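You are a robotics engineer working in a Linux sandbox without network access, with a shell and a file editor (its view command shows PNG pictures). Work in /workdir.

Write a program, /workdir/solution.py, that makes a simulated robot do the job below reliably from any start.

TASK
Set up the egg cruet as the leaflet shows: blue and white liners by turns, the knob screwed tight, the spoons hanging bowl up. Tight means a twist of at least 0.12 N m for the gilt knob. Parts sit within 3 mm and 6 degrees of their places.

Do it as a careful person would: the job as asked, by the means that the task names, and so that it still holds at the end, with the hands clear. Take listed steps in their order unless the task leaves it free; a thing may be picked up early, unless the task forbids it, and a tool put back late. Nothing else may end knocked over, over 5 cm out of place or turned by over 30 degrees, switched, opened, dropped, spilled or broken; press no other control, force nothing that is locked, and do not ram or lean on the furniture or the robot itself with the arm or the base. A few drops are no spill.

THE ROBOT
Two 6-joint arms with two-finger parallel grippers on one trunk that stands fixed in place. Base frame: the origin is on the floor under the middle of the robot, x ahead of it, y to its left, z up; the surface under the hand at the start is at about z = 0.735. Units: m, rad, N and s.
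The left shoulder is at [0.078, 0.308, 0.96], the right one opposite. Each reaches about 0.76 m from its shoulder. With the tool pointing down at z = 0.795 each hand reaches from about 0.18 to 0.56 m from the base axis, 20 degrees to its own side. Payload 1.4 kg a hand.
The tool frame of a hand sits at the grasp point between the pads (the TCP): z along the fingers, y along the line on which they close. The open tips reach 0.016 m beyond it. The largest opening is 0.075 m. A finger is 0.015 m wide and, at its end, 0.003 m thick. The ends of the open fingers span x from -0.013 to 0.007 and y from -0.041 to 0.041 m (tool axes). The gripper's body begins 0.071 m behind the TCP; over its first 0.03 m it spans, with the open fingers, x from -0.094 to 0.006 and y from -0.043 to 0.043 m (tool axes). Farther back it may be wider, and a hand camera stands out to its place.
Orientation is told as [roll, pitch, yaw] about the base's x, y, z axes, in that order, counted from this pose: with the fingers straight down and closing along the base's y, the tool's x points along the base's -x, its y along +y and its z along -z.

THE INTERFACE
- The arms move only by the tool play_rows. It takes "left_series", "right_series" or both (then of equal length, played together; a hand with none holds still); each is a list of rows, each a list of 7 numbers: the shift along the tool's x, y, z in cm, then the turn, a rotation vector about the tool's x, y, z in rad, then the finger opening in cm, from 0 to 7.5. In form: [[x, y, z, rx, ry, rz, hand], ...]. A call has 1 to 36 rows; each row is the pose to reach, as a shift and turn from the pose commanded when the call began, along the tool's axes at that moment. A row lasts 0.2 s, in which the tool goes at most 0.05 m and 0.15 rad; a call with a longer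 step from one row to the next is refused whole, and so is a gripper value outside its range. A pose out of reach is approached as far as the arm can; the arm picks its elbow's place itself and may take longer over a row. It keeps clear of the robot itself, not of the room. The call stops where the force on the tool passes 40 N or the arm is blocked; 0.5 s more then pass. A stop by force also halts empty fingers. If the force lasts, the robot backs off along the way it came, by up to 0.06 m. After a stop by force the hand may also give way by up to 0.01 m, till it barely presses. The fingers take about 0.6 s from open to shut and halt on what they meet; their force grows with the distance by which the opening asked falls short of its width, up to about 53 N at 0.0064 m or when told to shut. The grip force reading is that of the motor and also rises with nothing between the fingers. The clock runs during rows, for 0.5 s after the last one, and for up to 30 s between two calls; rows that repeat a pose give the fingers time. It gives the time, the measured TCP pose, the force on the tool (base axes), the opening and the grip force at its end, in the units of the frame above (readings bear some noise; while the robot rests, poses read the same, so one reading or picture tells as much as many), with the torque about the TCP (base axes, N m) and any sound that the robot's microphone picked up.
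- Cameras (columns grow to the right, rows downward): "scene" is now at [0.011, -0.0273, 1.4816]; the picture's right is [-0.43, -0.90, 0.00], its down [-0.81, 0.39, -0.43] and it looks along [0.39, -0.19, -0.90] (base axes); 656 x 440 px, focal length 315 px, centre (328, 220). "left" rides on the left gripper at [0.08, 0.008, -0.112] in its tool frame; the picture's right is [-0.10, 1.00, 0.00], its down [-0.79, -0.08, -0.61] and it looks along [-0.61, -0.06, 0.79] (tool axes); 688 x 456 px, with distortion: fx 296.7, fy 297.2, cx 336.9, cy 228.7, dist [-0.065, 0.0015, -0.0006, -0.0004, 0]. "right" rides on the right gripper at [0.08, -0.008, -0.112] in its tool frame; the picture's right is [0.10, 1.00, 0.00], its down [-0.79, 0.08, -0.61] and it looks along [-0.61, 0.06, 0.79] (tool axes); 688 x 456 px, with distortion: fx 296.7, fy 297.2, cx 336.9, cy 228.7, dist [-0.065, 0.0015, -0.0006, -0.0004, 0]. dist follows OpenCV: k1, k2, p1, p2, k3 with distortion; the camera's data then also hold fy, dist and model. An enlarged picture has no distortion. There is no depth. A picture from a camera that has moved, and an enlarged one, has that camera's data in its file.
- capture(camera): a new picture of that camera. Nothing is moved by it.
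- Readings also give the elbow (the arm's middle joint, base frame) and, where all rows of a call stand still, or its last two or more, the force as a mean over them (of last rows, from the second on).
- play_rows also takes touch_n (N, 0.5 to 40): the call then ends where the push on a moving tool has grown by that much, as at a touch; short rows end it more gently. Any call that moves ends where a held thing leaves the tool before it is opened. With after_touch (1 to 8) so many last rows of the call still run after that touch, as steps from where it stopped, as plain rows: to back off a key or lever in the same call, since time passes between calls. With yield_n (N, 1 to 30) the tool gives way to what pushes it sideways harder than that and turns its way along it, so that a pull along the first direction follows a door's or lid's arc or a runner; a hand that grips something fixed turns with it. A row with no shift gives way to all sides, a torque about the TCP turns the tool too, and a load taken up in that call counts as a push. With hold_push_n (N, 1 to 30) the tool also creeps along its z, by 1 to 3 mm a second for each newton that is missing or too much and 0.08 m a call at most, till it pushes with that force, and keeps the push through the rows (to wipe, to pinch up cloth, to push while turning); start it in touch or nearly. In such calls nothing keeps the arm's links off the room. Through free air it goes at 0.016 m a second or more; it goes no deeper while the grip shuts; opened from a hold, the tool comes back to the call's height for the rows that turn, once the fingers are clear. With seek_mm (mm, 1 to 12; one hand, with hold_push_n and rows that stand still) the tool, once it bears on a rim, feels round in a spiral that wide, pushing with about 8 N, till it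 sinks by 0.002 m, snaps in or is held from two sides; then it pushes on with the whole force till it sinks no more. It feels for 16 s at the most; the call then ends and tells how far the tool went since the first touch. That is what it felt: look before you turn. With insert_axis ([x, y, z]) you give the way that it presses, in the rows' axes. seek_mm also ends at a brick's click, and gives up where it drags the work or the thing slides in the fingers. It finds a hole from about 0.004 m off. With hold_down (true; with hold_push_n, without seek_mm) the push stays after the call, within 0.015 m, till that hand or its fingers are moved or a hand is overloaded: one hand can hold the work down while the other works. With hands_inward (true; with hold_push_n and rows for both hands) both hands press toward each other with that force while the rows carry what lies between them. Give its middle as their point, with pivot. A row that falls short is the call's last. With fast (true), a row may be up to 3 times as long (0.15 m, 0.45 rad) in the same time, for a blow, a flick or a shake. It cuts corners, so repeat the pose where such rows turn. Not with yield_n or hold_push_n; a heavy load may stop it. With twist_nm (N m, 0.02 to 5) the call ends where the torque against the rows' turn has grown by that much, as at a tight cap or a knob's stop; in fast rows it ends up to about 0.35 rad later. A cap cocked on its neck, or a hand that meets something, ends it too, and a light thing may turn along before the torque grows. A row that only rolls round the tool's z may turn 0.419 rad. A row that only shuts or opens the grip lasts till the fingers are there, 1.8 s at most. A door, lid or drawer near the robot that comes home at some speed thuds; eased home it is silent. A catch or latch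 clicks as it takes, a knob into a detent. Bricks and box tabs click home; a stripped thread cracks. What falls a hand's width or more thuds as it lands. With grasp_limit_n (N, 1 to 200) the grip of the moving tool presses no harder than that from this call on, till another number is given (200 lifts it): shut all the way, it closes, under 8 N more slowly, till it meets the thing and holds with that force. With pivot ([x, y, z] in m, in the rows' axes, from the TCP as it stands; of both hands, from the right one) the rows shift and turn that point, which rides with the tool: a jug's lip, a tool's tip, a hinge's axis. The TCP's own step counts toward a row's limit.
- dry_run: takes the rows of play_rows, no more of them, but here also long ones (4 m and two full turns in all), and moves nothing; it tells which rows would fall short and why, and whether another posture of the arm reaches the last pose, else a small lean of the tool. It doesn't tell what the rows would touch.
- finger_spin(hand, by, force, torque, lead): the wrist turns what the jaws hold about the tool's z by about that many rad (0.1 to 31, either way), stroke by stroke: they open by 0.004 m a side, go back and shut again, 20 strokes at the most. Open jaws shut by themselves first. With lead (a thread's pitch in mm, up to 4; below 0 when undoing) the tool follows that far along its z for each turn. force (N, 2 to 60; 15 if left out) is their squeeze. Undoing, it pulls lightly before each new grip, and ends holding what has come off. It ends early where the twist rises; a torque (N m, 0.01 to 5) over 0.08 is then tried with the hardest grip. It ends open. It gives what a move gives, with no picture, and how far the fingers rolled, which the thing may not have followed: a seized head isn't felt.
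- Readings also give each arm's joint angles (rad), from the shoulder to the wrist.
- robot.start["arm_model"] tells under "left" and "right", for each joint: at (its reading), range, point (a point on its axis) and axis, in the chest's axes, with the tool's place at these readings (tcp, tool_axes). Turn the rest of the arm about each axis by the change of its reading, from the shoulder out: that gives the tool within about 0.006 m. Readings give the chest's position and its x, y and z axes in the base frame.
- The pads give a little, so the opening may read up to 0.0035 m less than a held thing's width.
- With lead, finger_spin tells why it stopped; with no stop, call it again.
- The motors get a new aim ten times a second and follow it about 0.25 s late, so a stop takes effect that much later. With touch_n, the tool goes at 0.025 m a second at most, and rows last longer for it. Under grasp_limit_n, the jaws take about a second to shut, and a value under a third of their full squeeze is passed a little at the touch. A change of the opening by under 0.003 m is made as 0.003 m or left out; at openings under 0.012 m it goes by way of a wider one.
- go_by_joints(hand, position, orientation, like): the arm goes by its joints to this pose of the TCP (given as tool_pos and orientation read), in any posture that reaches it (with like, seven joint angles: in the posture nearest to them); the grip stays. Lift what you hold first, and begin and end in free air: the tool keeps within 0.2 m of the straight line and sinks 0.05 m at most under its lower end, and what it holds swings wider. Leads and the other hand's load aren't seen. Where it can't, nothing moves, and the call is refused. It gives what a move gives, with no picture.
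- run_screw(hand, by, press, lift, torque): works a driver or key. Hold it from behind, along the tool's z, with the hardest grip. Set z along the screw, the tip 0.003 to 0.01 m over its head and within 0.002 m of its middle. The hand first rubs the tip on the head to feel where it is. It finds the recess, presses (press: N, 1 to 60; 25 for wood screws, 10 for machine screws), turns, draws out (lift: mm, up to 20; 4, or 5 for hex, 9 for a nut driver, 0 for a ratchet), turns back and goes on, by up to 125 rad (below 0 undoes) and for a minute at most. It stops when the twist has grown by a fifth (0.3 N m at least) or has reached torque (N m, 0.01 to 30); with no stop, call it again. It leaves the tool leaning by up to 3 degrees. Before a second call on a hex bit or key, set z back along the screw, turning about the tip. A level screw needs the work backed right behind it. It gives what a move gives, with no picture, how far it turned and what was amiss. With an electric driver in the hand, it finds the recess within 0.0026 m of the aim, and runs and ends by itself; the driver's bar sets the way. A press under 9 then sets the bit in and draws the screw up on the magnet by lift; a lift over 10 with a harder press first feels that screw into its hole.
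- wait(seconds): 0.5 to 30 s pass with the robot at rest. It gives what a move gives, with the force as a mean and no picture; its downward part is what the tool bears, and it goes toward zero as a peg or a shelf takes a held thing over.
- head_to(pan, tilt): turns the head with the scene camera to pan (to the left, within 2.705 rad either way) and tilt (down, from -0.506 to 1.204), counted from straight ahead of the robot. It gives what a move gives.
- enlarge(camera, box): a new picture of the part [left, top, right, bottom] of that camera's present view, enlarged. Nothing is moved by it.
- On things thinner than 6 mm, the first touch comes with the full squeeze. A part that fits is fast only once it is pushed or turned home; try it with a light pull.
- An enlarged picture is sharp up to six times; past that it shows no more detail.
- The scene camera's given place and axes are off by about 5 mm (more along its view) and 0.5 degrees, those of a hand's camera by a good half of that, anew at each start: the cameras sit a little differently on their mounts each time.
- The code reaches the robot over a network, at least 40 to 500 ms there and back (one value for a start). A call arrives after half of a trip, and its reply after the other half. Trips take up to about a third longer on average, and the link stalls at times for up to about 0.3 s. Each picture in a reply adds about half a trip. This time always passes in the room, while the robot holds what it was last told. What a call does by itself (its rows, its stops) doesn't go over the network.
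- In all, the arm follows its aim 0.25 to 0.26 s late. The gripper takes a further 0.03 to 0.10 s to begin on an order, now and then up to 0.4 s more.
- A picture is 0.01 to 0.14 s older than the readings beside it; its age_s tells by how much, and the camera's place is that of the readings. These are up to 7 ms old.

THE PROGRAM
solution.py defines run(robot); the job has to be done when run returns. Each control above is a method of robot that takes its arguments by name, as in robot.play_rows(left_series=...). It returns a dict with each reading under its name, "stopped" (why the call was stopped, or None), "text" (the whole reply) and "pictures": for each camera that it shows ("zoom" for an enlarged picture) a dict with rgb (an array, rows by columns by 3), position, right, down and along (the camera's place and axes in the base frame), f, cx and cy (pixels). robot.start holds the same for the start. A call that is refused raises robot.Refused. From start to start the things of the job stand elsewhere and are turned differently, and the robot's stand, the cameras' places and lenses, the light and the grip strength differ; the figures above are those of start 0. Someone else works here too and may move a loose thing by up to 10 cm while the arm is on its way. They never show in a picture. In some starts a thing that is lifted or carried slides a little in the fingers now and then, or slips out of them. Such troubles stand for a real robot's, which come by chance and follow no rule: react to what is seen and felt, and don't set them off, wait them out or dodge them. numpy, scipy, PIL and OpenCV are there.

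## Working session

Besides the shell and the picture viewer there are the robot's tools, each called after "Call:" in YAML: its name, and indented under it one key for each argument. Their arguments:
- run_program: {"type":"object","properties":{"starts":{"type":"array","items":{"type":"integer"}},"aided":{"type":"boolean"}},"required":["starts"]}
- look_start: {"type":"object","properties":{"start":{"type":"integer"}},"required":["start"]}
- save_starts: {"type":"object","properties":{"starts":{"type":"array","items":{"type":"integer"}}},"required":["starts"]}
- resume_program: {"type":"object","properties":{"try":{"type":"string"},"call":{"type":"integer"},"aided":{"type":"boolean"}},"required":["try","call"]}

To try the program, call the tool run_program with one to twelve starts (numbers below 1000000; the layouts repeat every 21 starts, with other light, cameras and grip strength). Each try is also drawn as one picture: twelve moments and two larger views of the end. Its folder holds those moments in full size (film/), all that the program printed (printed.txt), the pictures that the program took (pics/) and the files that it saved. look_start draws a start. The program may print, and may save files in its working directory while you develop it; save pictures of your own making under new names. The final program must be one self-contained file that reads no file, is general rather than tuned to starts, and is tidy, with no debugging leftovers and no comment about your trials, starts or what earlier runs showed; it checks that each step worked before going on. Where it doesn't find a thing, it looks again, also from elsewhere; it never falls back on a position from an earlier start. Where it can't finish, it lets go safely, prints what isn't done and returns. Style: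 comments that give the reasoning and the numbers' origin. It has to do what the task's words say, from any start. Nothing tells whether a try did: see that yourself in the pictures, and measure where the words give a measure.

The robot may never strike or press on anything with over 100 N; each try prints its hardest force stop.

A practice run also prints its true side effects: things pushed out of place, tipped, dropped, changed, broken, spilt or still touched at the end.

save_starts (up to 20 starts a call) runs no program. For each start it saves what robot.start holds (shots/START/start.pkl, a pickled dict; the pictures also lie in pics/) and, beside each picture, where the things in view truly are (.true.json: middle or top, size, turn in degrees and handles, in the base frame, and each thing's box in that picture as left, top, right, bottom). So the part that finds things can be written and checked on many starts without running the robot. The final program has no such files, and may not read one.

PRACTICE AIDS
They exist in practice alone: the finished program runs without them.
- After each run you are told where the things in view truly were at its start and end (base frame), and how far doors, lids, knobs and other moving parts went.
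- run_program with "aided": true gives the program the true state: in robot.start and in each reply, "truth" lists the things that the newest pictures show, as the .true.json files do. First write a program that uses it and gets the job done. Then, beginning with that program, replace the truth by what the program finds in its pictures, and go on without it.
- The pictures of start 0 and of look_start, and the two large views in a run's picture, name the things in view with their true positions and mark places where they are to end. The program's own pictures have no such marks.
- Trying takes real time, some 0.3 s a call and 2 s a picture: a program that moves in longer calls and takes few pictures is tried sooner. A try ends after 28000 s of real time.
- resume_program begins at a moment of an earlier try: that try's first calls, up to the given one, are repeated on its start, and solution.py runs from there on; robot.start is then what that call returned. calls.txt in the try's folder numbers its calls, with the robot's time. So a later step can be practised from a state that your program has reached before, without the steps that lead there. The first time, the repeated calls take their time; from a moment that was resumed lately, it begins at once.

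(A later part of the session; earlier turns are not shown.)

```bash
cd /workdir && cat src/c_vision.py
```

```text
# ---------------------------------------------------------------- finding shapes in pictures

def camera_of(picture):
    axes = np.c_[picture["right"], picture["down"], picture["along"]]
    return pose(picture["position"], turn(rotvec(axes)))


class View:
    """A picture without distortion and the pose of its camera (x right, y down, z along)."""

    BINS = 16  # directions of an edge that the coarse search tells apart

    def __init__(self, picture, camera):
        self.camera, self.f = camera, picture["f"]
        self.centre = np.array([picture["cx"], picture["cy"]]) - 0.5
        self.size = np.array(picture["rgb"].shape[1::-1])
        rgb = cv2.GaussianBlur(picture["rgb"].astype(np.float32), (0, 0), 0.8)
        r, g, b = cv2.split(rgb)
        gilt = (np.minimum(r, g) - b - 0.3 * np.abs(r - g)) / (r + g + b + 45)  # wood is redder
        self.layers = np.dstack([rgb, gilt])
        self.maps = {}

    def pixels(self, points):
        seen = carry(inv(self.camera), points)
        return self.centre + self.f * seen[..., :2] / np.maximum(seen[..., 2:], 0.01)

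    def pixels_per_metre(self, point):
        return self.f / max(carry(inv(self.camera), point)[2], 0.01)

    def on_level(self, pixels, z):
        """Where the pixels' rays meet the level z."""
        slopes = (np.atleast_2d(pixels) - self.centre) / self.f
        rays = np.c_[slopes, np.ones(len(slopes))] @ self.camera[:3, :3].T
        return self.camera[:3, 3] + rays * (z - self.camera[2, 3]) / rays[:, 2:]

    def colours(self, pixels):
        return cv2.remap(self.layers, np.float32(pixels), None, cv2.INTER_LINEAR,
                         borderMode=cv2.BORDER_REPLICATE)

    @staticmethod
    def strength(change, brightness, tint):
        """How clear an edge is, from the layers' change over two pixels outward. The factors
        make a faint but sure edge of either kind come out near 0.1."""
        if tint == GILT:
            return -2.5 * change[..., 3]
        size = np.sqrt(np.einsum("...i,...i", change[..., :3], change[..., :3]) / 3)
        if tint == DARK:
            size = size * (change[..., :3].max(-1) > 0)
        return size / (brightness + 20)

    def edge_map(self, tint, slack):
        """For each direction and pixel: is there such an edge within `slack` pixels? Speckle and
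        glitter have edges everywhere, so half of the neighbourhood's mean is taken off."""
        if (tint, slack) not in self.maps:
            dx, dy = (cv2.Sobel(self.layers, -1, *order, scale=0.25) for order in ((1, 0), (0, 1)))
            brightness = cv2.blur(self.layers[..., 1], (9, 9))
            count = self.BINS // 2 if tint == PLAIN else self.BINS
            raw = [self.strength(np.float32(np.cos(a)) * dx + np.float32(np.sin(a)) * dy,
                                 brightness, tint)
                   for a in np.arange(count) * 2 * np.pi / self.BINS]
            maps = []
            for k, across in enumerate(raw):
                clear = np.maximum(across - np.abs(raw[(k + self.BINS // 4) % count]), 0)
                clear = cv2.dilate(clear / (clear + 0.1), np.ones((2 * slack + 1,) * 2))
                maps.append(clear - 0.5 * cv2.blur(clear, (8 * slack + 9,) * 2))
            self.maps[tint, slack] = np.array(maps)
        return self.maps[tint, slack]

    def nearest_edges(self, pixels, normals, tints, reach):
        """Searches `reach` pixels either way along each normal. Gives the distance to the best
        edge there, near ones being preferred, and its strength."""
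        step = max(0.5, reach / 16)
        offsets = np.arange(-np.ceil(reach / step) - 1, np.ceil(reach / step) + 2) * step
        line, wide = pixels[:, None] + offsets[:, None] * normals[:, None], max(1, step)
        outer, inner = (self.colours(line + s * wide * normals[:, None]) for s in (1, -1))
        brightness = outer[..., :3].mean((1, 2))[:, None]
        edge = np.zeros(line.shape[:2])
        for tint in np.unique(tints):
            rows = tints == tint
            edge[rows] = self.strength((outer - inner)[rows], brightness[rows], tint)
        before, here, after = edge[:, :-2], edge[:, 1:-1], edge[:, 2:]
        peaks = np.where((here > before) & (here >= after), np.maximum(here, 0), 0)
        best = np.argmax(peaks / (peaks + 0.2) * np.exp(-0.7 * (offsets[1:-1] / reach) ** 2), 1)
        before, here, after, peaks = (v[np.arange(len(best)), best]
                                      for v in (before, here, after, peaks))
        between = 0.5 * (before - after) / np.minimum(before - 2 * here + after, -1e-9)
        return offsets[1:-1][best] + step * np.clip(between, -0.5, 0.5), peaks

    def outline(self, shape, T, others=(), spacing=2.0 * MM):
        """The shape's edge points that are in sight (in its own frame), their outward normals in
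        the picture, and their tints. `others` are (solid, pose) pairs that may hide them."""
        eye, found = self.camera[:3, 3], []
        for solid, place in shape.at(T):
            points, runs, outs = solid.edges(carry(inv(place), eye), spacing)
            outs = outs @ inv(place)[:3, :3]
            found.append(np.c_[carry(place, points), runs @ place[:3, :3].T,
                               outs / np.linalg.norm(outs, axis=1, keepdims=True),
                               np.full(len(points), solid.tint)])
        found = np.vstack(found)
        pixels = self.pixels(found[:, :3])
        found = found[np.all((pixels > 3) & (pixels < self.size - 4), axis=1)]
        for solid, place in shape.at(T) + list(others):
            back = inv(place)  # rays start a little off the surface, or it would hide itself
            found = found[~solid.hides(carry(back, found[:, :3] + 0.7 * MM * found[:, 6:9]),
                                       carry(back, eye))]
        points, runs, outs, tints = np.split(found, [3, 6, 9], axis=1)
        pixels = self.pixels(points)
        normals = (self.pixels(points + 1e-4 * runs) - pixels)[:, ::-1] * [1, -1]
        normals /= np.linalg.norm(normals, axis=1, keepdims=True) + 1e-12
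        normals[np.sum(normals * (self.pixels(points + 1e-4 * outs) - pixels), 1) < 0] *= -1
        return carry(inv(T), points), normals, tints[:, 0].astype(int)

    def scan(self, shape, T, shifts, stride, others=()):
        """A coarse score for the shape at T moved by each of the shifts, which lie stride apart."""
        points, normals, tints = self.outline(shape, T, others, spacing=4 * MM)
        if len(points) < 8:
            return np.zeros(len(shifts))
        chosen = np.unique(np.linspace(0, len(points) - 1, 120).astype(int))
        points, normals, tints = points[chosen], normals[chosen], tints[chosen]
        seen = (np.float32(carry(inv(self.camera) @ T, points)).T[:, None]
                + np.float32(shifts @ self.camera[:3, :3]).T[..., None])
        column, row = (np.clip(seen[i] / seen[2] * np.float32(self.f) + np.float32(self.centre[i])
                               + 0.5, 0, self.size[i] - 1).astype(np.int32) for i in (0, 1))
        bins = np.round(np.arctan2(*normals.T[::-1]) * self.BINS / (2 * np.pi)).astype(int)
        slack = 2 ** int(np.log2(max(0.6 * stride * self.pixels_per_metre(T[:3, 3]), 1)))
        total = 0
        for tint in np.unique(tints):
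            maps, own = self.edge_map(tint, slack), tints == tint
            total = total + maps[bins[own] % len(maps), row[:, own], column[:, own]].sum(1)
        return total / len(points)


Match = namedtuple("Match", "pose score doubt")  # score: 0 to 1; doubt: the pose's covariance


def doubt(shift, tilt, axes=np.eye(3), lever=np.zeros(3)):
    """The covariance of a pose from its spreads along and about the given axes. The turns are
    about a point from which `lever` leads to the pose's origin."""
    spread = np.kron(np.eye(2), axes) * np.r_[np.broadcast_to(shift, 3), np.broadcast_to(tilt, 3)]
    spread[:3] += np.cross(spread[3:].T, lever).T
    return spread @ spread.T


def fit(sights, shape, T, reach, expected, spread):
    """Moves the shape from T till its edges lie on those in the pictures. `sights` are pairs of a
    view and the solids that may hide the shape in it. The search starts `reach` (m) wide and
    narrows; what the pictures leave open is settled by the expected pose and its covariance."""
    prior, rounds = inv(spread), max(0, int(np.ceil(np.log(reach / (0.4 * MM)) / np.log(1.5))))
    for round_, reach in enumerate(reach / 1.5 ** np.minimum(np.arange(rounds + 2), rounds)):
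        if round_ % 3 == 0:
            outlines = [view.outline(shape, T, others) for view, others in sights]
        slopes, gaps, weights, widths, scores = [], [], [], [], []
        for (view, _), (points, normals, tints) in zip(sights, outlines):
            if len(points) < 8:
                continue
            points = carry(T, points)
            pixels, seen = view.pixels(points), carry(inv(view.camera), points)
            width = max(1.5, reach * view.f / seen[:, 2].mean())
            gap, strength = view.nearest_edges(pixels, normals, tints, width)
            push = np.c_[normals, -np.sum(normals * seen[:, :2], 1) / seen[:, 2]]
            push = (push * view.f / seen[:, 2:]) @ view.camera[:3, :3].T
            slopes.append(np.c_[push, np.cross(points - T[:3, 3], push)])
            gaps.append(gap)
            weights.append(strength ** 2 / (strength ** 2 + 0.06 ** 2))
            widths.append(np.full(len(gap), 0.4 * width))
            scores.append(weights[-1] * (np.abs(gap) < 0.7 * width))
        if not slopes:
            return Match(T, 0.0, spread)
        slope, gap, weight, width = map(np.concatenate, (slopes, gaps, weights, widths))
        change, off = np.zeros(6), difference(expected, T)
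        for _ in range(3):  # neighbouring points err alike, so each counts as a quarter only
            trust = 0.25 * weight / (width ** 2 + (gap - slope @ change) ** 2)
            normal = slope.T @ (slope * trust[:, None]) + prior
            change = np.linalg.solve(normal, slope.T @ (trust * gap) + prior @ off)
        T = nudged(T, change)
    scores = np.concatenate(scores)  # a handful of points may match anything
    return Match(T, float(scores.sum() / max(len(scores), 30)), inv(normal))


def peaks_of(places, scores, count, apart):
    """The indices of the best scores whose places are at least `apart` from each other."""
    chosen, scores = [], np.array(scores, float)
    while len(chosen) < count and scores.max() > 0:
        chosen.append(int(np.argmax(scores)))
        scores[np.linalg.norm(places - places[chosen[-1]], axis=1) < apart] = 0
    return chosen


def lattice(stride, *half_widths):
    axes = [np.arange(-int(half / stride), int(half / stride) + 1) * stride for half in half_widths]
    return np.stack(np.meshgrid(*axes), -1).reshape(-1, len(axes))


def locate(view, shape, guesses, window, spread, others=(), tries=3):
    """The best match of the shape near any of the guessed poses; window holds the half widths of
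    the search along x, y and z."""
    stride = max(1.5 * MM, max(window) / 20)
    shifts = lattice(stride, *window)
    scores = np.array([view.scan(shape, T, shifts, stride, others) for T in guesses])
    best = Match(guesses[0], 0.0, spread)
    starts = [(row[k], shifted(T, shifts[k])) for T, row in zip(guesses, scores)
              for k in peaks_of(shifts, row, tries, 2.5 * stride)]
    for _, T in sorted(starts, key=lambda start: -start[0])[:tries]:
        best = max(best, fit([(view, others)], shape, T, 1.5 * stride, T, spread),
                   key=lambda match: match.score)
    return best


def locate_part(view, shape, guesses, window, spread, others=(), tries=3):
    """As locate, but the ring's small holes get a search of their own once its disc is found."""
    match = locate(view, shape, guesses, window, spread, others, tries)
    if shape is RING:
        turns = match.pose @ spun(np.arange(-30, 30, 3) * DEG)
        match = max(match, locate(view, shape, turns, [3 * MM] * 3, spread, others, tries),
                    key=lambda option: option.score)
    return match


def mosaic(pictures):
    """Joins enlargements of one view. Their borders fade into each other and so make no edges."""
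    f = min(p["f"] for p in pictures)
    corners = np.array([(np.array([[0, 0], p["rgb"].shape[1::-1]]) - [p["cx"], p["cy"]]) * f / p["f"]
                        for p in pictures])
    centre = -corners[:, 0].min(0)
    size = tuple(np.ceil(corners[:, 1].max(0) + centre).astype(int))
    total = 0
    for p, (corner, _) in zip(pictures, corners):
        rows, columns = (np.minimum(np.arange(n), np.arange(n)[::-1]) + 1e-2 for n in p["rgb"].shape[:2])
        weight = np.float32(np.outer(rows, columns))[..., None]
        scale = f / p["f"]
        place = np.c_[scale * np.eye(2), corner + centre + 0.5 * scale - 0.5]
        total = total + cv2.warpAffine(np.dstack([p["rgb"] * weight, weight]), place, size)
    return dict(pictures[0], rgb=total[..., :3] / (total[..., 3:] + 1e-9), f=f,
                cx=centre[0], cy=centre[1])
```

```bash
cd /workdir && cat src/d_survey.py
```

```text
# ---------------------------------------------------------------- what stands where

class Thing:
    """host: the stand or the rack, if the thing is on it and moves with it; seat: its seat there."""

    def __init__(self, shape, T, host=None, seat=None):
        self.shape, self.pose, self.host, self.seat = shape, T, host, seat
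        self.score = 0.0  # how well it matched in the first survey that it was checked in

    @property
    def middle(self):
        return carry(self.pose, self.shape.middle)


def solids(things, *without):
    return [piece for thing in things if thing not in without
            for piece in thing.shape.at(thing.pose)]


def resting(shape, tilt, heading):
    """The shape on the level z = 0 with its middle over the origin, its top tipped to heading."""
    R = turn(heading * UP) @ turn([0, tilt, 0])
    cloud = shape.cloud @ R.T
    return pose(-np.r_[cloud[:, :2].mean(0), cloud[:, 2].min()], R)


@cache
def ways_to_rest(shape, fallen):
    """Poses to search for: upright or leaning (one side of the foot on the 8 mm step of the mat),
    or else fallen over."""
    headings = np.arange(16) * np.pi / 8
    if shape is RING:
        return [resting(shape, np.pi * fallen, yaw) for yaw in np.arange(6) * 10 * DEG]
    if shape is SPOON:
        return [resting(shape, np.pi / 2, a) for a in np.arange(48) * np.pi / 24 if fallen]
    lying = [resting(shape, np.pi / 2, a) for a in headings]
    if shape is KNOB:  # it hardly stands by itself
        return [] if fallen else [resting(shape, 0, 0)] + lying
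    if fallen:
        return lying + [resting(shape, np.pi, 0)]
    return [resting(shape, 0, 0)] + [resting(shape, 16 * DEG, a) for a in headings[::4]]


def has_colour(view, shape, T):
    """Edges alone cannot tell the two kinds of liner apart, nor a thing from a stray pattern."""
    r, g, b, gilt = view.colours(view.pixels(carry(T, shape.cloud[::7]))[None])[0].T
    blue = np.median((b - (r + g) / 2) / (r + g + b + 45))
    if shape in (KNOB, SPOON):  # of a spoon only the bowl is gilt
        return np.percentile(gilt, 50 if shape is KNOB else 80) > 0.08
    return blue > 0.13 if shape is BLUE_LINER else blue < 0.1


def likely_places(view, shape, fallen, count, middle, half, others):
    """Up to `count` places within `half` of `middle` where the shape may be, best first. The area is
    cut into fields, since a thing shows other edges when it is seen from another side."""
    stride, half = 4 * MM, np.divide(half, [2, 4])
    shifts = lattice(stride, *(half + stride), 0)
    places, scores = [], []
    for field, T in product(half * list(product((-1, 1), (-3, -1, 1, 3))), ways_to_rest(shape, fallen)):
        T = shifted(T, middle + np.r_[field, 0])
        row = view.scan(shape, T, shifts, stride)
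        for k in peaks_of(shifts, row, 6, 0.02):
            if has_colour(view, shape, shifted(T, shifts[k])):
                places.append(carry(T, shape.middle) + shifts[k])
                scores.append(row[k])
    if not places:
        return []
    places, scores = np.array(places), np.array(scores)
    for solid, T in others:  # what a known thing covers in the picture is explained by that thing
        scores[solid.hides(carry(inv(T), places), carry(inv(T), view.camera[:3, 3]))] *= 0.5
    return [np.r_[places[k][:2], middle[2]] for k in peaks_of(places, scores, count, 0.02)]


def locate_seated(view, shape, T, others):
    """Where a part is that should sit at T. One picture tells little of its distance, so the seat is
    believed unless another pose matches clearly better. The knob's height varies with its thread."""
    give = [0.5 * MM, 0.5 * MM, 4 * MM if shape is KNOB else 0.7 * MM]
    firm = fit([(view, others)], shape, T, 2 * MM, T, doubt(give, [0.02, 0.02, 0.1], lever=-mouth(shape)))
    leans = [nudged(T, np.r_[0, 0, 0, polar(12 * DEG, k * 60 * DEG)]) for k in range(6)]
    askew = locate(view, shape, leans + [T], (0.008, 0.008, 0.012), doubt(3 * MM, 0.1), others)
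    return askew if askew.score > firm.score + 0.12 else firm


def mouth(shape):
    """The point of a part that bears on its seat: a spoon's collar, or else the foot."""
    return 72 * MM * UP * (shape is SPOON)


def sits_on(shape, seat, T):
    """Is a part at T on a seat that would have it at `seat`? One that has caught on something is 6 mm
    or more too high, or leans by 8 degrees or more; the limits lie between that and the pictures'
    own error. The knob sinks by 6 mm more as it is screwed in."""
    off = carry(inv(seat) @ T, mouth(shape)) - mouth(shape)
    lowest = -10 * MM if shape is KNOB else -3.5 * MM
    return flat(off) < 3.5 * MM and lowest < off[2] < 3.5 * MM and tilt_of(inv(seat) @ T) < 7 * DEG


TABLE_HALF = np.array([0.3, 0.5])  # the kit's spread round the stand, and 10 cm for what is moved
ON_TABLE = doubt([0.01, 0.01, 0.004], 0.15)  # 4 mm: it stands on the mat or beside it
SURE = 0.5  # the least score of a true match where the place is unknown
LIKELY = 0.35  # and where the thing is expected


class Scene:
    """What the head's camera sees while both arms are out of its way. The world's frame is the
    base frame, set right by the few mm and tenths of a degree that make the stand level."""

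    def __init__(self, robot):
        self.robot, self.correction = robot, np.eye(4)
        self.things = [Thing(DECK, np.eye(4))]
        self.stand = self.rack = self.lens = None
        self.play = 0.0  # how far the ring is turned on its post, where it has a few degrees of play
        self.in_hand, self.last_seat = [], None  # the shapes being held; the seat last aimed at
        self.middle = np.array([0.42, 0, 0.735 - TABLE + MAT])  # of the mat, once the stand is found

    def face(self, pan):
        self.robot.head_to(pan=pan, tilt=1.05)  # from the deck's edge to beyond the arms' reach
        self.lens = self.robot.capture(camera="scene")["pictures"]["scene"]
        return self.view(self.lens)

    def view(self, picture):
        return View(picture, camera_of(picture) @ self.correction)

    def enlarged(self, points):
        seen = carry(inv(camera_of(self.lens) @ self.correction), points)
        return enlargement(self.robot, "scene", self.lens, seen[:, :2] / seen[:, 2:])

    def close_view(self, points):
        return self.view(self.enlarged(points))

    def table_view(self):
        corners = self.middle + np.array(box((-0.25, 0.35), (-0.2, 0.2), (0,)))
        return self.view(mosaic([self.enlarged(corners + [0, y, 0]) for y in (-0.31, 0, 0.31)]))

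    def find_fixtures(self):
        """The stand, the leaflet and the rack with its spoons."""
        for pan in (0.0, 0.35, -0.35):
            view = self.face(pan)
            guesses = pose(self.middle - MAT * UP) @ spun(np.arange(-30, 30, 6) * DEG)
            loose = doubt(0.02, [0.02, 0.02, 0.1])
            rough = locate(view, STAND, guesses, (0.2, 0.36, 0), loose, tries=5).pose
            stand = locate(self.close_view(around(rough, 0.12)), STAND,
                           rough @ spun(np.arange(-30, 30, 4) * DEG), (0.012, 0.012, 0), loose)
            if stand.score > 0.7:
                break
        else:
            raise Trouble("the stand is nowhere to be seen")
        level = pose(stand.pose[:3, 3], turn(wrap(yaw_of(stand.pose), 60 * DEG) * UP))
        askew = pose(stand.pose[:3, 3], turn(yaw_of(stand.pose) * UP)) @ inv(stand.pose)
        self.correction = inv(view.camera) @ askew @ view.camera
        self.stand, self.middle = Thing(STAND, level), level[:3, 3] + MAT * UP
        leaflet = locate(self.view(self.lens), LEAFLET,
                         pose(level[:3, 3] + [0.35, 0, TABLE]) @ spun(np.arange(-24, 25, 3) * DEG),
                         (0.12, 0.3, 0), doubt([0.02, 0.02, 0.003], [0.01, 0.05, 0.1]))
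        self.things += [self.stand] + [Thing(LEAFLET, leaflet.pose)] * (leaflet.score > SURE)
        rack = locate(self.table_view(), FULL_RACK,
                      pose(self.middle + [0.08, 0, 0]) @ spun(np.arange(-15, 16, 2.5) * DEG),
                      (0.16, 0.36, 0), doubt([0.02, 0.02, 0.001], [0.003, 0.003, 0.1]), tries=5)
        if rack.score < SURE:
            raise Trouble("the rack with the spoons is nowhere to be seen")
        self.rack = Thing(RACK, rack.pose)
        self.things += [self.rack] + [Thing(SPOON, rack.pose @ slot, self.rack) for slot in SLOT_PLACES]

    # ------------------------------------------------------------ the state of the job

    def loose(self, *shapes):
        return [thing for thing in self.things if thing.shape in shapes and not thing.seat]

    def seated(self, shape):
        return [thing for thing in self.things if thing.shape is shape and thing.seat]

    def open_seats(self, seats):
        return [seat for seat in seats if not any(thing.seat is seat for thing in self.things)]

    def missing(self):
        return KIT - Counter(thing.shape for thing in self.things) - Counter(self.in_hand)

    def pose_on(self, seat):
        return self.stand.pose @ spun(self.play * (seat.shape in (RING, SPOON)))[0] @ seat.place

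    def turn_ring(self, T):
        """Notes the turn of a ring that is seen at T; the spoons go with it."""
        play = wrap(yaw_of(inv(self.stand.pose) @ T), 60 * DEG)
        motion, self.play = self.stand.pose @ spun(play - self.play)[0] @ inv(self.stand.pose), play
        for thing in self.seated(RING) + self.seated(SPOON):
            thing.pose = motion @ thing.pose

    def whole(self, host):
        """The host and what is on it as one shape, and the solids of all else."""
        own = [thing for thing in self.things if host in (thing, thing.host)]
        pieces = [(solid, inv(host.pose) @ T) for solid, T in solids(own)]
        return Shape(host.shape.name, pieces), solids(self.things, *own)

    def enter(self, seat, T):
        """Notes a part that is seen at T, on or by its seat. Tells whether it sits."""
        thing = Thing(seat.shape, T)
        if sits_on(seat.shape, self.pose_on(seat), T):
            if seat.shape is RING:
                self.turn_ring(T)
            thing = Thing(seat.shape, aligned(self.pose_on(seat), T), self.stand, seat)
            if seat.shape is KNOB:
                thing.pose[2, 3] = T[2, 3]
        self.things.append(thing)
        return thing.seat is seat

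    # ------------------------------------------------------------ looking over the table

    def survey(self):
        """Checks that each thing is still where it was, and searches for the parts that aren't."""
        table, cruet = self.table_view(), self.close_view(around(self.stand.pose, 0.12))
        self.track(self.rack, table, table)
        if self.track(self.stand, cruet, table):
            cruet = self.close_view(around(self.stand.pose, 0.12))

        def score(thing):
            return fit([(table, solids(self.things, thing))], thing.shape, thing.pose, 1.0 * MM,
                       thing.pose, doubt(1.5 * MM, 0.03)).score

        for thing in self.loose(*KIT):
            if thing.score and score(thing) < 0.7 * thing.score:
                self.things.remove(thing)
        self.search_seat(cruet)
        self.search(table, self.close_view, self.middle + [0.05, 0, -3 * MM], TABLE_HALF)
        self.search(cruet, self.close_view, self.stand.pose[:3, 3], (0.1, 0.1))
        for thing in self.loose(*KIT):
            thing.score = thing.score or score(thing)

    def track(self, host, view, table):
        """Follows the stand or the rack if it has been pushed. Tells whether it went far."""
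        shape, others = self.whole(host)
        level = doubt([0.01, 0.01, 0.3 * MM], [0.002, 0.002, 0.1])
        match = locate(view, shape, host.pose @ spun(np.arange(-9, 10, 3) * DEG), (0.006, 0.006, 0),
                       level, others)
        if match.score < SURE:
            match = max(match, locate(table, shape, host.pose @ spun(np.arange(-27, 28, 3) * DEG),
                                      (0.12, 0.12, 0), level, tries=5), key=lambda m: m.score)
        if match.score < LIKELY:
            return False
        way = flat(match.pose[:3, 3] - host.pose[:3, 3])
        if way > 1.5 * MM or abs(yaw_of(inv(host.pose) @ match.pose)) > 1.5 * DEG:
            motion = match.pose @ inv(host.pose)
            for thing in self.things:
                if host in (thing, thing.host):
                    thing.pose = motion @ thing.pose
        return way > 0.02

    def search(self, view, closer, middle, half, others=(), least=SURE):
        """Searches round `middle` for the missing parts, upright or else fallen. `closer` takes a
        closer look at each likely place. The best matches that don't overlap are kept."""
        close_views = []
        for fallen in (False, True):
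            found, hiding = [], solids(self.things) + list(others)
            for shape, count in self.missing().items():
                for place in likely_places(view, shape, fallen, count + 3, middle, half, hiding):
                    guesses = [shifted(T, place) for T in ways_to_rest(shape, fallen)]
                    rough = locate(view, shape, guesses, (0.008, 0.008, 0), ON_TABLE, hiding)
                    if rough.score < least - 0.2 or not self.is_free(Thing(shape, rough.pose)):
                        continue
                    near = [v for at, v in close_views if flat(at - place) < 0.02]
                    if not near:
                        near = [closer(around(pose(place), 0.07))]
                        close_views.append((place, near[0]))
                    match = locate_part(near[0], shape, guesses, (0.008, 0.008, 0), ON_TABLE, hiding, 4)
                    # The knob's dome mirrors the mat and shows no edge; its colour makes up for that.
                    if match.score > least - 0.15 * (shape is KNOB) and has_colour(near[0], shape, match.pose):
                        found.append((match.score, Thing(shape, match.pose)))
            for _, thing in sorted(found, key=lambda pair: -pair[0]):
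                if thing.shape in self.missing() and self.is_free(thing):
                    self.things.append(thing)

    def search_seat(self, view):
        """A part that was lost at its seat may be on it after all, or be caught askew there."""
        seat = self.last_seat
        if seat and seat.shape in self.missing() and self.open_seats([seat]):
            match = locate_seated(view, seat.shape, self.pose_on(seat), solids(self.things))
            if match.score > SURE and has_colour(view, seat.shape, match.pose):
                self.enter(seat, match.pose)

    def is_free(self, thing):
        """Two things can't be in one place: is the middle of this one clear of the others? A part
        may lie on the stand's plate, though."""
        clouds = [carry(other.pose, other.shape.cloud[::9]) for other in self.things]
        points = np.vstack([cloud[cloud[:, 2] > other.pose[2, 3] + 3 * MM] if other is self.stand else cloud
                            for other, cloud in zip(self.things, clouds)])
        return np.linalg.norm(points - thing.middle, axis=1).min() > 0.016

    def free_spots(self, count):
        """Places on the mat (0.28 x 0.72 m round the stand) that are far from all things."""
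        spots = self.middle + lattice(0.02, 0.101, 0.321, 0)
        taken = np.vstack([carry(thing.pose, thing.shape.cloud[::9]) for thing in self.things])
        room = cKDTree(taken[:, :2]).query(spots[:, :2])[0]
        return spots[peaks_of(spots, np.minimum(room, 0.08) - 0.02 * flat(spots - self.middle),
                              count, 0.09)]


def around(T, radius):
    """Points that frame a picture of what stands at T."""
    return T[:3, 3] + polar(radius, np.arange(12) * 30 * DEG, 0.02)
```

```bash
cd /workdir && cat src/e_arm.py src/f_plan.py
```

```text
# ---------------------------------------------------------------- keeping clear

class Terrain:
    """The heights of all things over a grid. Each counts as solid down to the table, so that
    whatever is clear of it at one height is clear all the way up."""

    CELL, LAYERS = 2 * MM, 14
    CORNER, SIZE = np.array([-0.2, -0.9]), (650, 900)

    def __init__(self, things, floor):
        self.floor = floor
        heights = np.zeros(self.SIZE, np.float32)
        for thing in things:
            points = carry(thing.pose, thing.shape.cloud)
            np.maximum.at(heights.ravel(), self.cells(points), np.float32(points[:, 2]))
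        layers = []
        for k in range(self.LAYERS):  # crosses and squares by turns widen it evenly all round
            form = cv2.MORPH_CROSS if k % 2 else cv2.MORPH_RECT
            heights = cv2.dilate(heights, cv2.getStructuringElement(form, (3, 3))) + self.CELL
            layers.append(heights.ravel())
        self.layers = np.stack(layers, 1)

    def cells(self, points):
        index = ((points[..., :2] - self.CORNER) / self.CELL).astype(int)
        return np.ravel_multi_index((index[..., 0], index[..., 1]), self.SIZE, mode="clip")

    def depth(self, points):
        """How far the points have to rise to be clear of all things."""
        return max(0.0, float(np.max(self.layers[self.cells(points), 0] - points[:, 2])))

    def room(self, poses, cloud):
        """For each pose of the cloud, its least distance from the things (up to 28 mm) and from the
        floor. What lies at or beyond the TCP is meant to come near the floor."""
        points = cloud @ poses[:, :3, :3].transpose(0, 2, 1) + poses[:, None, :3, 3]
        free = (points[..., 2:] > self.layers[self.cells(points)]).all(1).sum(1) * self.CELL
        above = points[..., 2] - self.floor + np.where(cloud[:, 2] > -0.012, 0.012, 0)
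        return np.minimum(free, above.min(1))


@cache
def hand_cloud(millimetres):
    """Points on the hand, closer together on the fingers, which pass nearest to things."""
    coarse, fine = (hand_shape(millimetres).surface(spacing) for spacing in (0.016, 0.006))
    return np.vstack([coarse, fine[fine[:, 2] > -0.035]])


def crowding(room):
    """The cost of passing this near to a thing: the hand's place is sure to a few mm only."""
    return np.exp(-room / (5 * MM))


# ---------------------------------------------------------------- one arm with its hand and camera

class Arm:
    """Moves one hand in the world's frame. The joints' readings are off by constant angles, and the
    camera sits a little askew; both are worked out from sightings of known points."""

    # Expected errors: six joints, the arm's footing (shift and tilt), the camera (shift and turn).
    ERRORS = np.r_[[0.04] * 6, [8 * MM] * 3, [0.005] * 3, [3 * MM] * 3, [0.005] * 3]
    TRAIL = np.array([2.8, 5.5, 2.0, 2.4, 3.3, 3.0]) * 1e-3  # rad: how far friction leaves each joint behind

    def __init__(self, robot, side):
        self.robot, self.side, start = robot, side, robot.start
        self.model = self.chain = Chain(start, side)
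        self.lens, self.way = start["pictures"][side], 1 if side == "left" else -1
        self.load, self.load_width = None, 0.0  # the thing in the fingers, posed in the tool frame
        self.read(start)
        self.aim, self.lead, self.opening = self.q, 0.0, min(self.width, 0.075)
        self.told_mount = self.mount = inv(self.model.forward(self.q)[0]) @ camera_of(self.lens)
        self.errors, self.sightings, self.seen_tcp = np.zeros(len(self.ERRORS)), [], None

    def read(self, reply):
        axes = Rotation.from_euler("xyz", reply[self.side + "_orientation"]).as_matrix()
        self.q = self.model.inverse(pose(reply[self.side + "_tool_pos"], axes @ FINGERS_DOWN))[0][0]
        self.width, self.reply = reply[self.side + "_grip_width"], reply

    @property
    def tool(self):
        return self.chain.forward(self.q)[0]

    @property
    def aimed(self):
        return self.chain.forward(self.aim)[0]

    @property
    def solids(self):
        """What of the hand can hide things from its camera: the fingers."""
        return hand_shape(round(self.width / MM)).at(self.tool)[len(PALM):]

    # ------------------------------------------------------------ seeing and calibrating

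    def look(self, points, margin=0.01):
        """An enlargement of the hand camera's picture round the points."""
        seen = carry(inv(self.tool @ self.mount), points)
        slopes, spare = seen[:, :2] / seen[:, 2:], margin / seen[:, 2:]
        slopes = np.clip(np.vstack([slopes - spare, slopes + spare]), -1.2, 1.2)
        slopes *= 1 + self.lens["dist"][0] * np.sum(slopes ** 2, 1, keepdims=True)
        picture = enlargement(self.robot, self.side, self.lens, slopes)
        self.q = self.model.inverse(camera_of(picture) @ inv(self.told_mount))[0][0]
        return View(picture, self.tool @ self.mount)

    def with_errors(self, errors):
        centre = pose(self.model.points[0])
        footing = centre @ nudged(np.eye(4), errors[6:12]) @ inv(centre)
        return Chain(self.robot.start, self.side, errors[:6], footing), nudged(self.told_mount, errors[12:])

    def calibrate(self, seen=(), true=(), spread=1.0 * MM):
        """Learns that the points which the camera now places at `seen` really lie at `true`."""
        for a, b in zip(seen, true):
            self.sightings.append((self.q, carry(inv(self.tool @ self.mount), a), b, spread))
        q, seen, true, spread = map(np.array, zip(*self.sightings))

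        def misses(scaled):
            chain, mount = self.with_errors(scaled * self.ERRORS)
            cameras = chain.forward(q) @ mount
            miss = (cameras[:, :3, :3] @ seen[..., None])[..., 0] + cameras[:, :3, 3] - true
            tcp = [] if self.seen_tcp is None else carry(mount, self.seen_tcp) / (0.1 * MM)
            return np.r_[(miss / spread[:, None]).ravel(), tcp, scaled]

        self.errors = self.ERRORS * least_squares(misses, self.errors / self.ERRORS, loss="soft_l1",
                                                  f_scale=2, max_nfev=30).x
        self.chain, self.mount = self.with_errors(self.errors)

    # ------------------------------------------------------------ moving

    def play(self, postures, step, **options):
        """Plays a path of postures in rows of at most `step` (m), gently at both ends. Each joint is
        led by as much as it trails through friction. Gives the reason of a stop."""
        postures = np.vstack([self.aim, postures])
        path = self.model.forward(postures)
        moves = np.array([difference(b, a) for a, b in zip(path, path[1:])])
        lengths = np.r_[0, np.cumsum(np.maximum(np.linalg.norm(moves[:, :3], axis=1) / step,
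                                                np.linalg.norm(moves[:, 3:], axis=1) / 0.11) + 1e-9)]
        count = int(np.ceil(lengths[-1]))
        marks = np.r_[0.35, np.arange(1, count), count - 0.35, count] * lengths[-1] / count
        rows = np.transpose([np.interp(marks, lengths, joint) for joint in postures.T])
        for part in np.array_split(rows, -(-len(rows) // 36)):
            aim, lead, series = self.aim, self.lead, []
            origin = inv(self.model.forward(aim + lead)[0])  # rows count from the pose last commanded
            for q in part:
                kept = np.exp(-np.abs(q - aim) / 0.003)
                aim, lead = q, kept * lead + (1 - kept) * self.TRAIL * np.sign(q - aim)
                T = origin @ self.model.forward(aim + lead)[0]
                series.append([float(v) for v in (*T[:3, 3] * 100, *rotvec(T[:3, :3]), self.opening * 100)])
            self.read(self.robot.play_rows(**{self.side + "_series": series}, **options))
            self.aim, self.lead = (self.q, 0.0) if self.reply["stopped"] else (aim, lead)
            if self.load and self.width < 0.4 * self.load_width:
                name, self.load = self.load.shape.name, None
                raise Trouble(f"the {name} has slipped out of the fingers")
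            if self.reply["stopped"]:
                break
        return self.reply["stopped"]

    def line(self, start, goal):
        """Postures along the straight way from one pose to another, as far as they are in reach."""
        change = difference(goal, start)
        count = int(max(np.linalg.norm(change[:3]) / 0.01, np.linalg.norm(change[3:]) / 0.08)) + 1
        return self.chain.inverse([nudged(start, change * (k + 1) / count) for k in range(count)])[0]

    def glide(self, goal, step=0.012, **options):
        return self.play(self.line(self.aimed, goal), step, **options)

    def sink(self, goal, step=0.008, **options):
        """A short move that makes up for the miss that the hand has now, as from a load's weight."""
        return self.glide(nudged(goal, difference(self.aimed, self.tool)), step, **options)

    def jaws(self, opening, **options):
        self.opening = float(np.clip(opening, 0, 0.075))
        row = [0.0] * 6 + [self.opening * 100]
        self.read(self.robot.play_rows(**{self.side + "_series": [row]}, **options))

    def lower(self, goal):
        """Sinks to the goal or till something bears; gives the height that is left. The arm is soft
        (1 N per mm or less), so missing by a cm presses gently. Its friction may feel like a touch,
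        so one stop does not count."""
        if self.sink(goal, 0.004, touch_n=18):
            self.sink(goal, 0.004, touch_n=18)
        return self.tool[2, 3] - goal[2, 3]

    def rise(self, height, step=0.008):
        """Goes straight up, and makes up for it if a load drags the hand down."""
        goal = shifted(self.tool, height * UP)
        self.glide(goal, step)
        if self.tool[2, 3] < goal[2, 3] - 5 * MM:
            self.sink(goal, step)

    def swing(self, axis, grip, angles, **options):
        """Turns the hand, which has the pose `grip` in the frame `axis`, about that frame's z."""
        offset = difference(self.aimed, self.tool)
        path = [nudged(T, offset) for T in axis @ spun(angles) @ grip]
        return self.play(self.chain.inverse(path)[0], 0.01, **options)

    def travel(self, goal, terrain):
        """Goes up, across by the joints, and down to the goal, as high as the things in between
        call for."""
        cloud = hand_cloud(round(max(self.width, self.opening) / MM))
        if self.load:
            cloud = np.vstack([cloud, carry(self.load.pose, self.load.shape.cloud[::15])])

        def column(T, rise):  # near the end of reach it bends, and may then come near to things
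            postures = self.line(T, shifted(T, rise * UP))
            poses = self.chain.forward(postures)
            bent = flat(poses[:, :3, 3] - T[:3, 3]) > 3 * MM
            return rise, postures, terrain.room(poses, cloud)[bent].min(initial=1)

        ups, downs = ([column(T, rise) for rise in (0.0, 0.025, 0.055, 0.09, 0.13, 0.18)]
                      for T in (self.aimed, goal))
        lowest, path = np.inf, None
        for (rise, up, up_room), (fall, down, down_room) in product(ups, downs[1:]):
            cost = 3 * (rise + fall)
            if cost < lowest:
                across = np.linspace(up[-1], down[-1], 30)
                rooms = terrain.room(self.chain.forward(across), cloud)
                least = min(rooms.min(), up_room, down_room)
                cost += 5 * crowding(rooms).mean() + 5 * crowding(least)
                if cost < lowest and least > 0:
                    lowest, path = cost, np.vstack([up, across, down[::-1], self.chain.inverse(goal)[0]])
        if path is None:
            raise Trouble(f"the {self.side} hand has no clear way")
        stop = self.play(path, 0.03)
        if stop:
            raise Trouble(f"the {self.side} hand was stopped on its way ({stop})")


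def enlargement(robot, camera, lens, slopes):
    """The camera's picture enlarged round the given directions, but not past its sharpness."""
    size = np.array(lens["rgb"].shape[1::-1])
    pixels = np.clip(slopes * lens["f"] + [lens["cx"], lens["cy"]], 0, size)
    half = size / 2 * np.clip(np.max(np.ptp(pixels, axis=0) / size), 1 / 6, 1)
    middle = np.clip((pixels.min(0) + pixels.max(0)) / 2, half, size - half)
    corners = [int(round(v)) for v in (*(middle - half), *(middle + half))]
    return robot.enlarge(camera=camera, box=corners)["pictures"]["zoom"]


# ---------------------------------------------------------------- choosing hand and grip

PAD = np.array([-1, 0, 10]) * MM  # the middle of the pads' last 12 mm, in the tool frame
TIP_CORNERS = np.array([[-5, 0, 16], [7, 0, 16]]) * MM
JAW_PLAY = 14 * MM  # the jaws come down this much wider than the thing
HOVER = 35 * MM  # from this high over a grip the camera sees the whole thing, and no finger is near it

# A grip closes across the thing's axis. It is pitched against that axis and turned about it.
PITCHES = np.arange(-180, 180, 5) * DEG
TURNS = spun(np.arange(24) * 15 * DEG)

# What each of the TURNS costs, with one row for each way in which the thing can sit in the jaws.
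ROUND = np.zeros((1, 24))
SIXFOLD = np.where(np.arange(24) % 4 == np.arange(4)[:, None], 0, np.inf)
# A spoon's bowl is held by its edges (rows 0 and 2) or, more firmly, by its faces. Those turn into
# line with the pads from 30 degrees off. The leaflet shows all hollows facing outward.
OFF_LINE = np.abs(wrap(np.arange(24) - 6 * np.arange(4)[:, None], 24))
SPOON_TAKING = np.where(OFF_LINE <= [[0], [2], [0], [2]],
                        0.03 * OFF_LINE ** 2 + [[0.3], [0], [0.3], [0]], np.inf)
SPOON_SETTING = np.where(OFF_LINE == 0, 0, 0.7 + 0.03 * OFF_LINE)

# widths: between the pads, for each row; height: of PAD on the axis; lowest: the tips stay above it;
# squeeze: in N
Handling = namedtuple("Handling", "widths height lowest squeeze taking setting")
LINER_HANDLING = Handling([41.2 * MM], 30 * MM, 23 * MM, 20, ROUND, ROUND)
HANDLING = {
    CUP: Handling([45.2 * MM], 36 * MM, 0.0, 25, ROUND, ROUND),
    BLUE_LINER: LINER_HANDLING,
    WHITE_LINER: LINER_HANDLING,
    RING: Handling([28 * MM] * 4, 13 * MM, 8 * MM, 40, SIXFOLD, SIXFOLD),
    KNOB: Handling([41.2 * MM], 27 * MM, 0.0, 30, ROUND, ROUND),
    SPOON: Handling([22 * MM, 4.5 * MM] * 2, 95 * MM, 0.0, 25, SPOON_TAKING, SPOON_SETTING),
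}

# The pitches (degrees) between which the camera sees a part's foot meet its seat: below them the
# fingers hide it, above them the view is too flat, or the tip of a spoon is out of the picture.
SEEN_FROM = {SPOON: (-17, 52)}

# Where a part is or is to go: its pose, how far it rises to come clear, and the seat if it is one.
Place = namedtuple("Place", "pose entry seat")
# grip: the tool's pose in the thing's frame; end_cost: the part of the cost that falls on the place
Plan = namedtuple("Plan", "cost end_cost arm thing grip place")


def grip_at(shape, pitch):
    """The tool's pose on an upright thing, closing along its y and pitched about that line."""
    handling, R = HANDLING[shape], leaning(0, pitch)
    below = -((TIP_CORNERS - PAD) @ R[2]).min()
    return pose(max(handling.height, handling.lowest + below) * UP - R @ PAD, R)


@cache
def all_grips(shape):
    """By pitch and turn. After the pitches come two grips on the ends, for a thing that lies
    crosswise so far out that the fingers have to point at it."""
    grips = [grip_at(shape, pitch) for pitch in PITCHES]
    for way in (1, -1) if shape is not SPOON else ():
        R = leaning(0, np.pi / 2) @ turn(way * np.pi / 2 * UP)
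        grips.append(pose(shape.cloud[:, 2].max() / 2 * UP - R @ PAD, R))
    return TURNS[None] @ np.array(grips)[:, None]


def pose_costs(arm, width, tools, entry, terrain, margin=3 * MM):
    """How good each tool pose is to come down to from above `entry`: inf if it can't be done. Far
    from things and from the end of reach is good, and so are level jaws and a straight wrist."""
    costs = np.full(tools.shape[:-2], np.inf)
    fine = (np.abs(tools[..., 2, 1]) < 0.3) & (tools[..., 2, 2] < -0.35)
    if fine.any():
        raised = tools[fine]
        raised[:, 2, 3] += max(entry + 0.015, HOVER)
        (q, low), (_, high) = arm.chain.inverse(tools[fine]), arm.chain.inverse(raised)
        reserve = np.minimum(low, high)
        costs[fine] = (np.exp(-np.maximum(reserve, 0) / (8 * MM)) + 3 * raised[:, 2, 1] ** 2
                       + 0.6 * (1 + raised[:, 2, 2]) + 0.02 * q[:, 5] ** 2
                       + 0.05 * (q[:, 4] - np.pi / 2) ** 2 + np.where(reserve > margin, 0, np.inf))
    fine = np.isfinite(costs)
    if fine.any():
        room = terrain.room(tools[fine], hand_cloud(round((width + JAW_PLAY) / MM)))
        costs[fine] += np.where(room > max(margin, 0), 3 * crowding(room), np.inf)
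    return costs


def grip_costs(arms, shape, place, terrain):
    """The cost of each grip on a thing at this place, by arm, pitch, row and turn."""
    tools, widths = place.pose @ all_grips(shape), HANDLING[shape].widths
    costs = {width: [pose_costs(arm, width, tools, place.entry, terrain) for arm in arms]
             for width in set(widths)}
    costs = np.stack([costs[width] for width in widths], 2)
    if place.seat:
        grips = all_grips(shape)[:, 0]
        pitches = np.arctan2(grips[:, 0, 2], -grips[:, 2, 2])
        extreme = np.max(pitches[:, None] / (SEEN_FROM.get(shape, (-42, 67)) * np.array(DEG)), 1)
        costs += np.where(extreme < 1, 0.7 * extreme ** 4, np.inf)[:, None, None]
    return costs


def move_costs(shape, starts, ends):
    """For each pair of places, given by their grip costs, the cost of the best grip for both."""
    starts, ends = ((np.array(costs) + extra).min(-1).reshape(len(costs), -1) for costs, extra
                    in ((starts, HANDLING[shape].taking), (ends, HANDLING[shape].setting)))
    return (starts[:, None] + ends).min(2)


def best_plan(arms, thing, start, end, place):
    handling = HANDLING[thing.shape]
    end = (end + handling.setting).min(-1)
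    costs = start + handling.taking + end[..., None]
    arm, pitch, row, turn_ = np.unravel_index(np.argmin(costs), costs.shape)
    return Plan(costs.min(), end[arm, pitch, row], arms[arm], thing,
                all_grips(thing.shape)[pitch, turn_], place)


class Planner:
    """Finds the next move. Each move takes one part and sets it down, in one grip."""

    DETOUR = 2.0  # what a second move costs: as much as passing 2 mm from a thing

    def __init__(self, scene, arms):
        self.scene, self.arms, self.random = scene, arms, np.random.default_rng(0)

    def terrain(self, *without):
        return Terrain([thing for thing in self.scene.things if thing not in without],
                       self.scene.middle[2])

    def terrain_at(self, T):
        """All but a part at T and what it is in or on, which the fingers are meant to come close to."""
        return self.terrain(*[thing for thing in self.scene.things
                              if flat(thing.pose[:3, 3] - T[:3, 3]) < 0.012])

    def place_of(self, thing):
        return Place(thing.pose, self.terrain(thing).depth(carry(thing.pose, thing.shape.cloud)), None)

    def places(self, seats):
        return [Place(self.scene.pose_on(seat), seat.entry, seat) for seat in seats]

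    def spare_places(self, shape, tilt=np.pi / 2):
        """Ways to put the part down on the mat. The knob is too top-heavy to be stood up there."""
        upright = [] if shape in (KNOB, SPOON) else [resting(shape, 0, 0)]
        lying = [] if shape is RING else [resting(shape, tilt, k * np.pi / 4) for k in range(8)]
        return [Place(shifted(T, spot), 0.0, None)
                for spot in self.scene.free_spots(5) for T in upright + lying]

    def costs_at(self, shape, place):
        return grip_costs(self.arms, shape, place, self.terrain_at(place.pose))

    def next_move(self, seats, whim):
        """Pairs the loose parts with the seats and picks a pair. `whim` is how much
        chance may weigh in, so that a move that has failed is not tried the same way for ever."""
        shapes, plans, stuck = dict.fromkeys(seat.shape for seat in seats), [], []
        loose = self.scene.loose(*shapes)  # one that has fallen onto the stand is in the way: it goes first
        loose = [thing for thing in loose if flat(thing.middle - self.scene.middle) < 0.11] or loose
        for shape in shapes:
            things = [thing for thing in loose if thing.shape is shape]
            if not things:
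                continue
            goals = self.places([seat for seat in seats if seat.shape is shape])
            starts = [self.costs_at(shape, self.place_of(thing)) for thing in things]
            for start in starts:
                start += whim * sum(self.random.random(size) for size in np.diag(start.shape).clip(1))
            ends = [self.costs_at(shape, goal) for goal in goals]
            costs = move_costs(shape, starts, ends)
            ways = [[flat(thing.middle - goal.pose[:3, 3]) ** 2 for goal in goals] for thing in things]
            for i, j in zip(*linear_sum_assignment(np.minimum(costs, 20) + ways)):
                plans.append(best_plan(self.arms, things[i], starts[i], ends[j], goals[j]))
                stuck.append((things[i], starts[i], ends))
        if not plans:
            raise NotFound(f"no {seats[0].shape.name} is to be seen")
        easy = [plan for plan in plans if plan.cost < 2 * self.DETOUR + 2 * whim]
        if easy:  # as the work goes on, parts get easier to take and seats harder to get at
            return min(easy, key=lambda plan: plan.cost - 2 * plan.end_cost)
        best = min(plans + [self.detour(*case) for case in stuck], key=lambda plan: plan.cost)
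        if not np.isfinite(best.cost):
            raise Trouble(f"no hand can bring the {best.thing.shape.name} to its place")
        return best

    def detour(self, thing, start, ends):
        """The first move of the best way by up to three stops on the mat, where the part can be
        taken anew: from another side or by the other hand."""
        shape, places, terrain = thing.shape, self.spare_places(thing.shape), self.terrain(thing)
        stops = [grip_costs(self.arms, shape, place, terrain) for place in places]
        between, rest = move_costs(shape, stops, stops), move_costs(shape, stops, ends).min(1)
        for _ in range(2):
            rest = np.minimum(rest, (between + rest).min(1) + self.DETOUR)
        costs = move_costs(shape, [start], stops)[0] + rest + self.DETOUR
        k = np.argmin(costs)
        return best_plan(self.arms, thing, start, stops[k], places[k])._replace(cost=costs[k])

    def stroke(self, knob):
        """The arm, the grip to begin with and the angle for turning the knob as far as may be in one
        go. A pitch of 10 degrees or so keeps the arm nearly still, and the camera off the cups."""
        costs = self.costs_at(KNOB, Place(knob.pose, 0.0, knob.seat))[:, :len(PITCHES), 0]
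        costs += ((PITCHES - 12 * DEG) / (20 * DEG))[:, None] ** 2
        for count in range(11, 2, -1):
            sums = sum(np.roll(costs, k, -1) for k in range(count))  # over so many turns, clockwise
            if np.isfinite(sums).any():
                arm, pitch, first = np.unravel_index(np.argmin(sums), sums.shape)
                return self.arms[arm], all_grips(KNOB)[pitch, first], (count - 1) * 15 * DEG
        raise Trouble("no hand can turn the knob")
```

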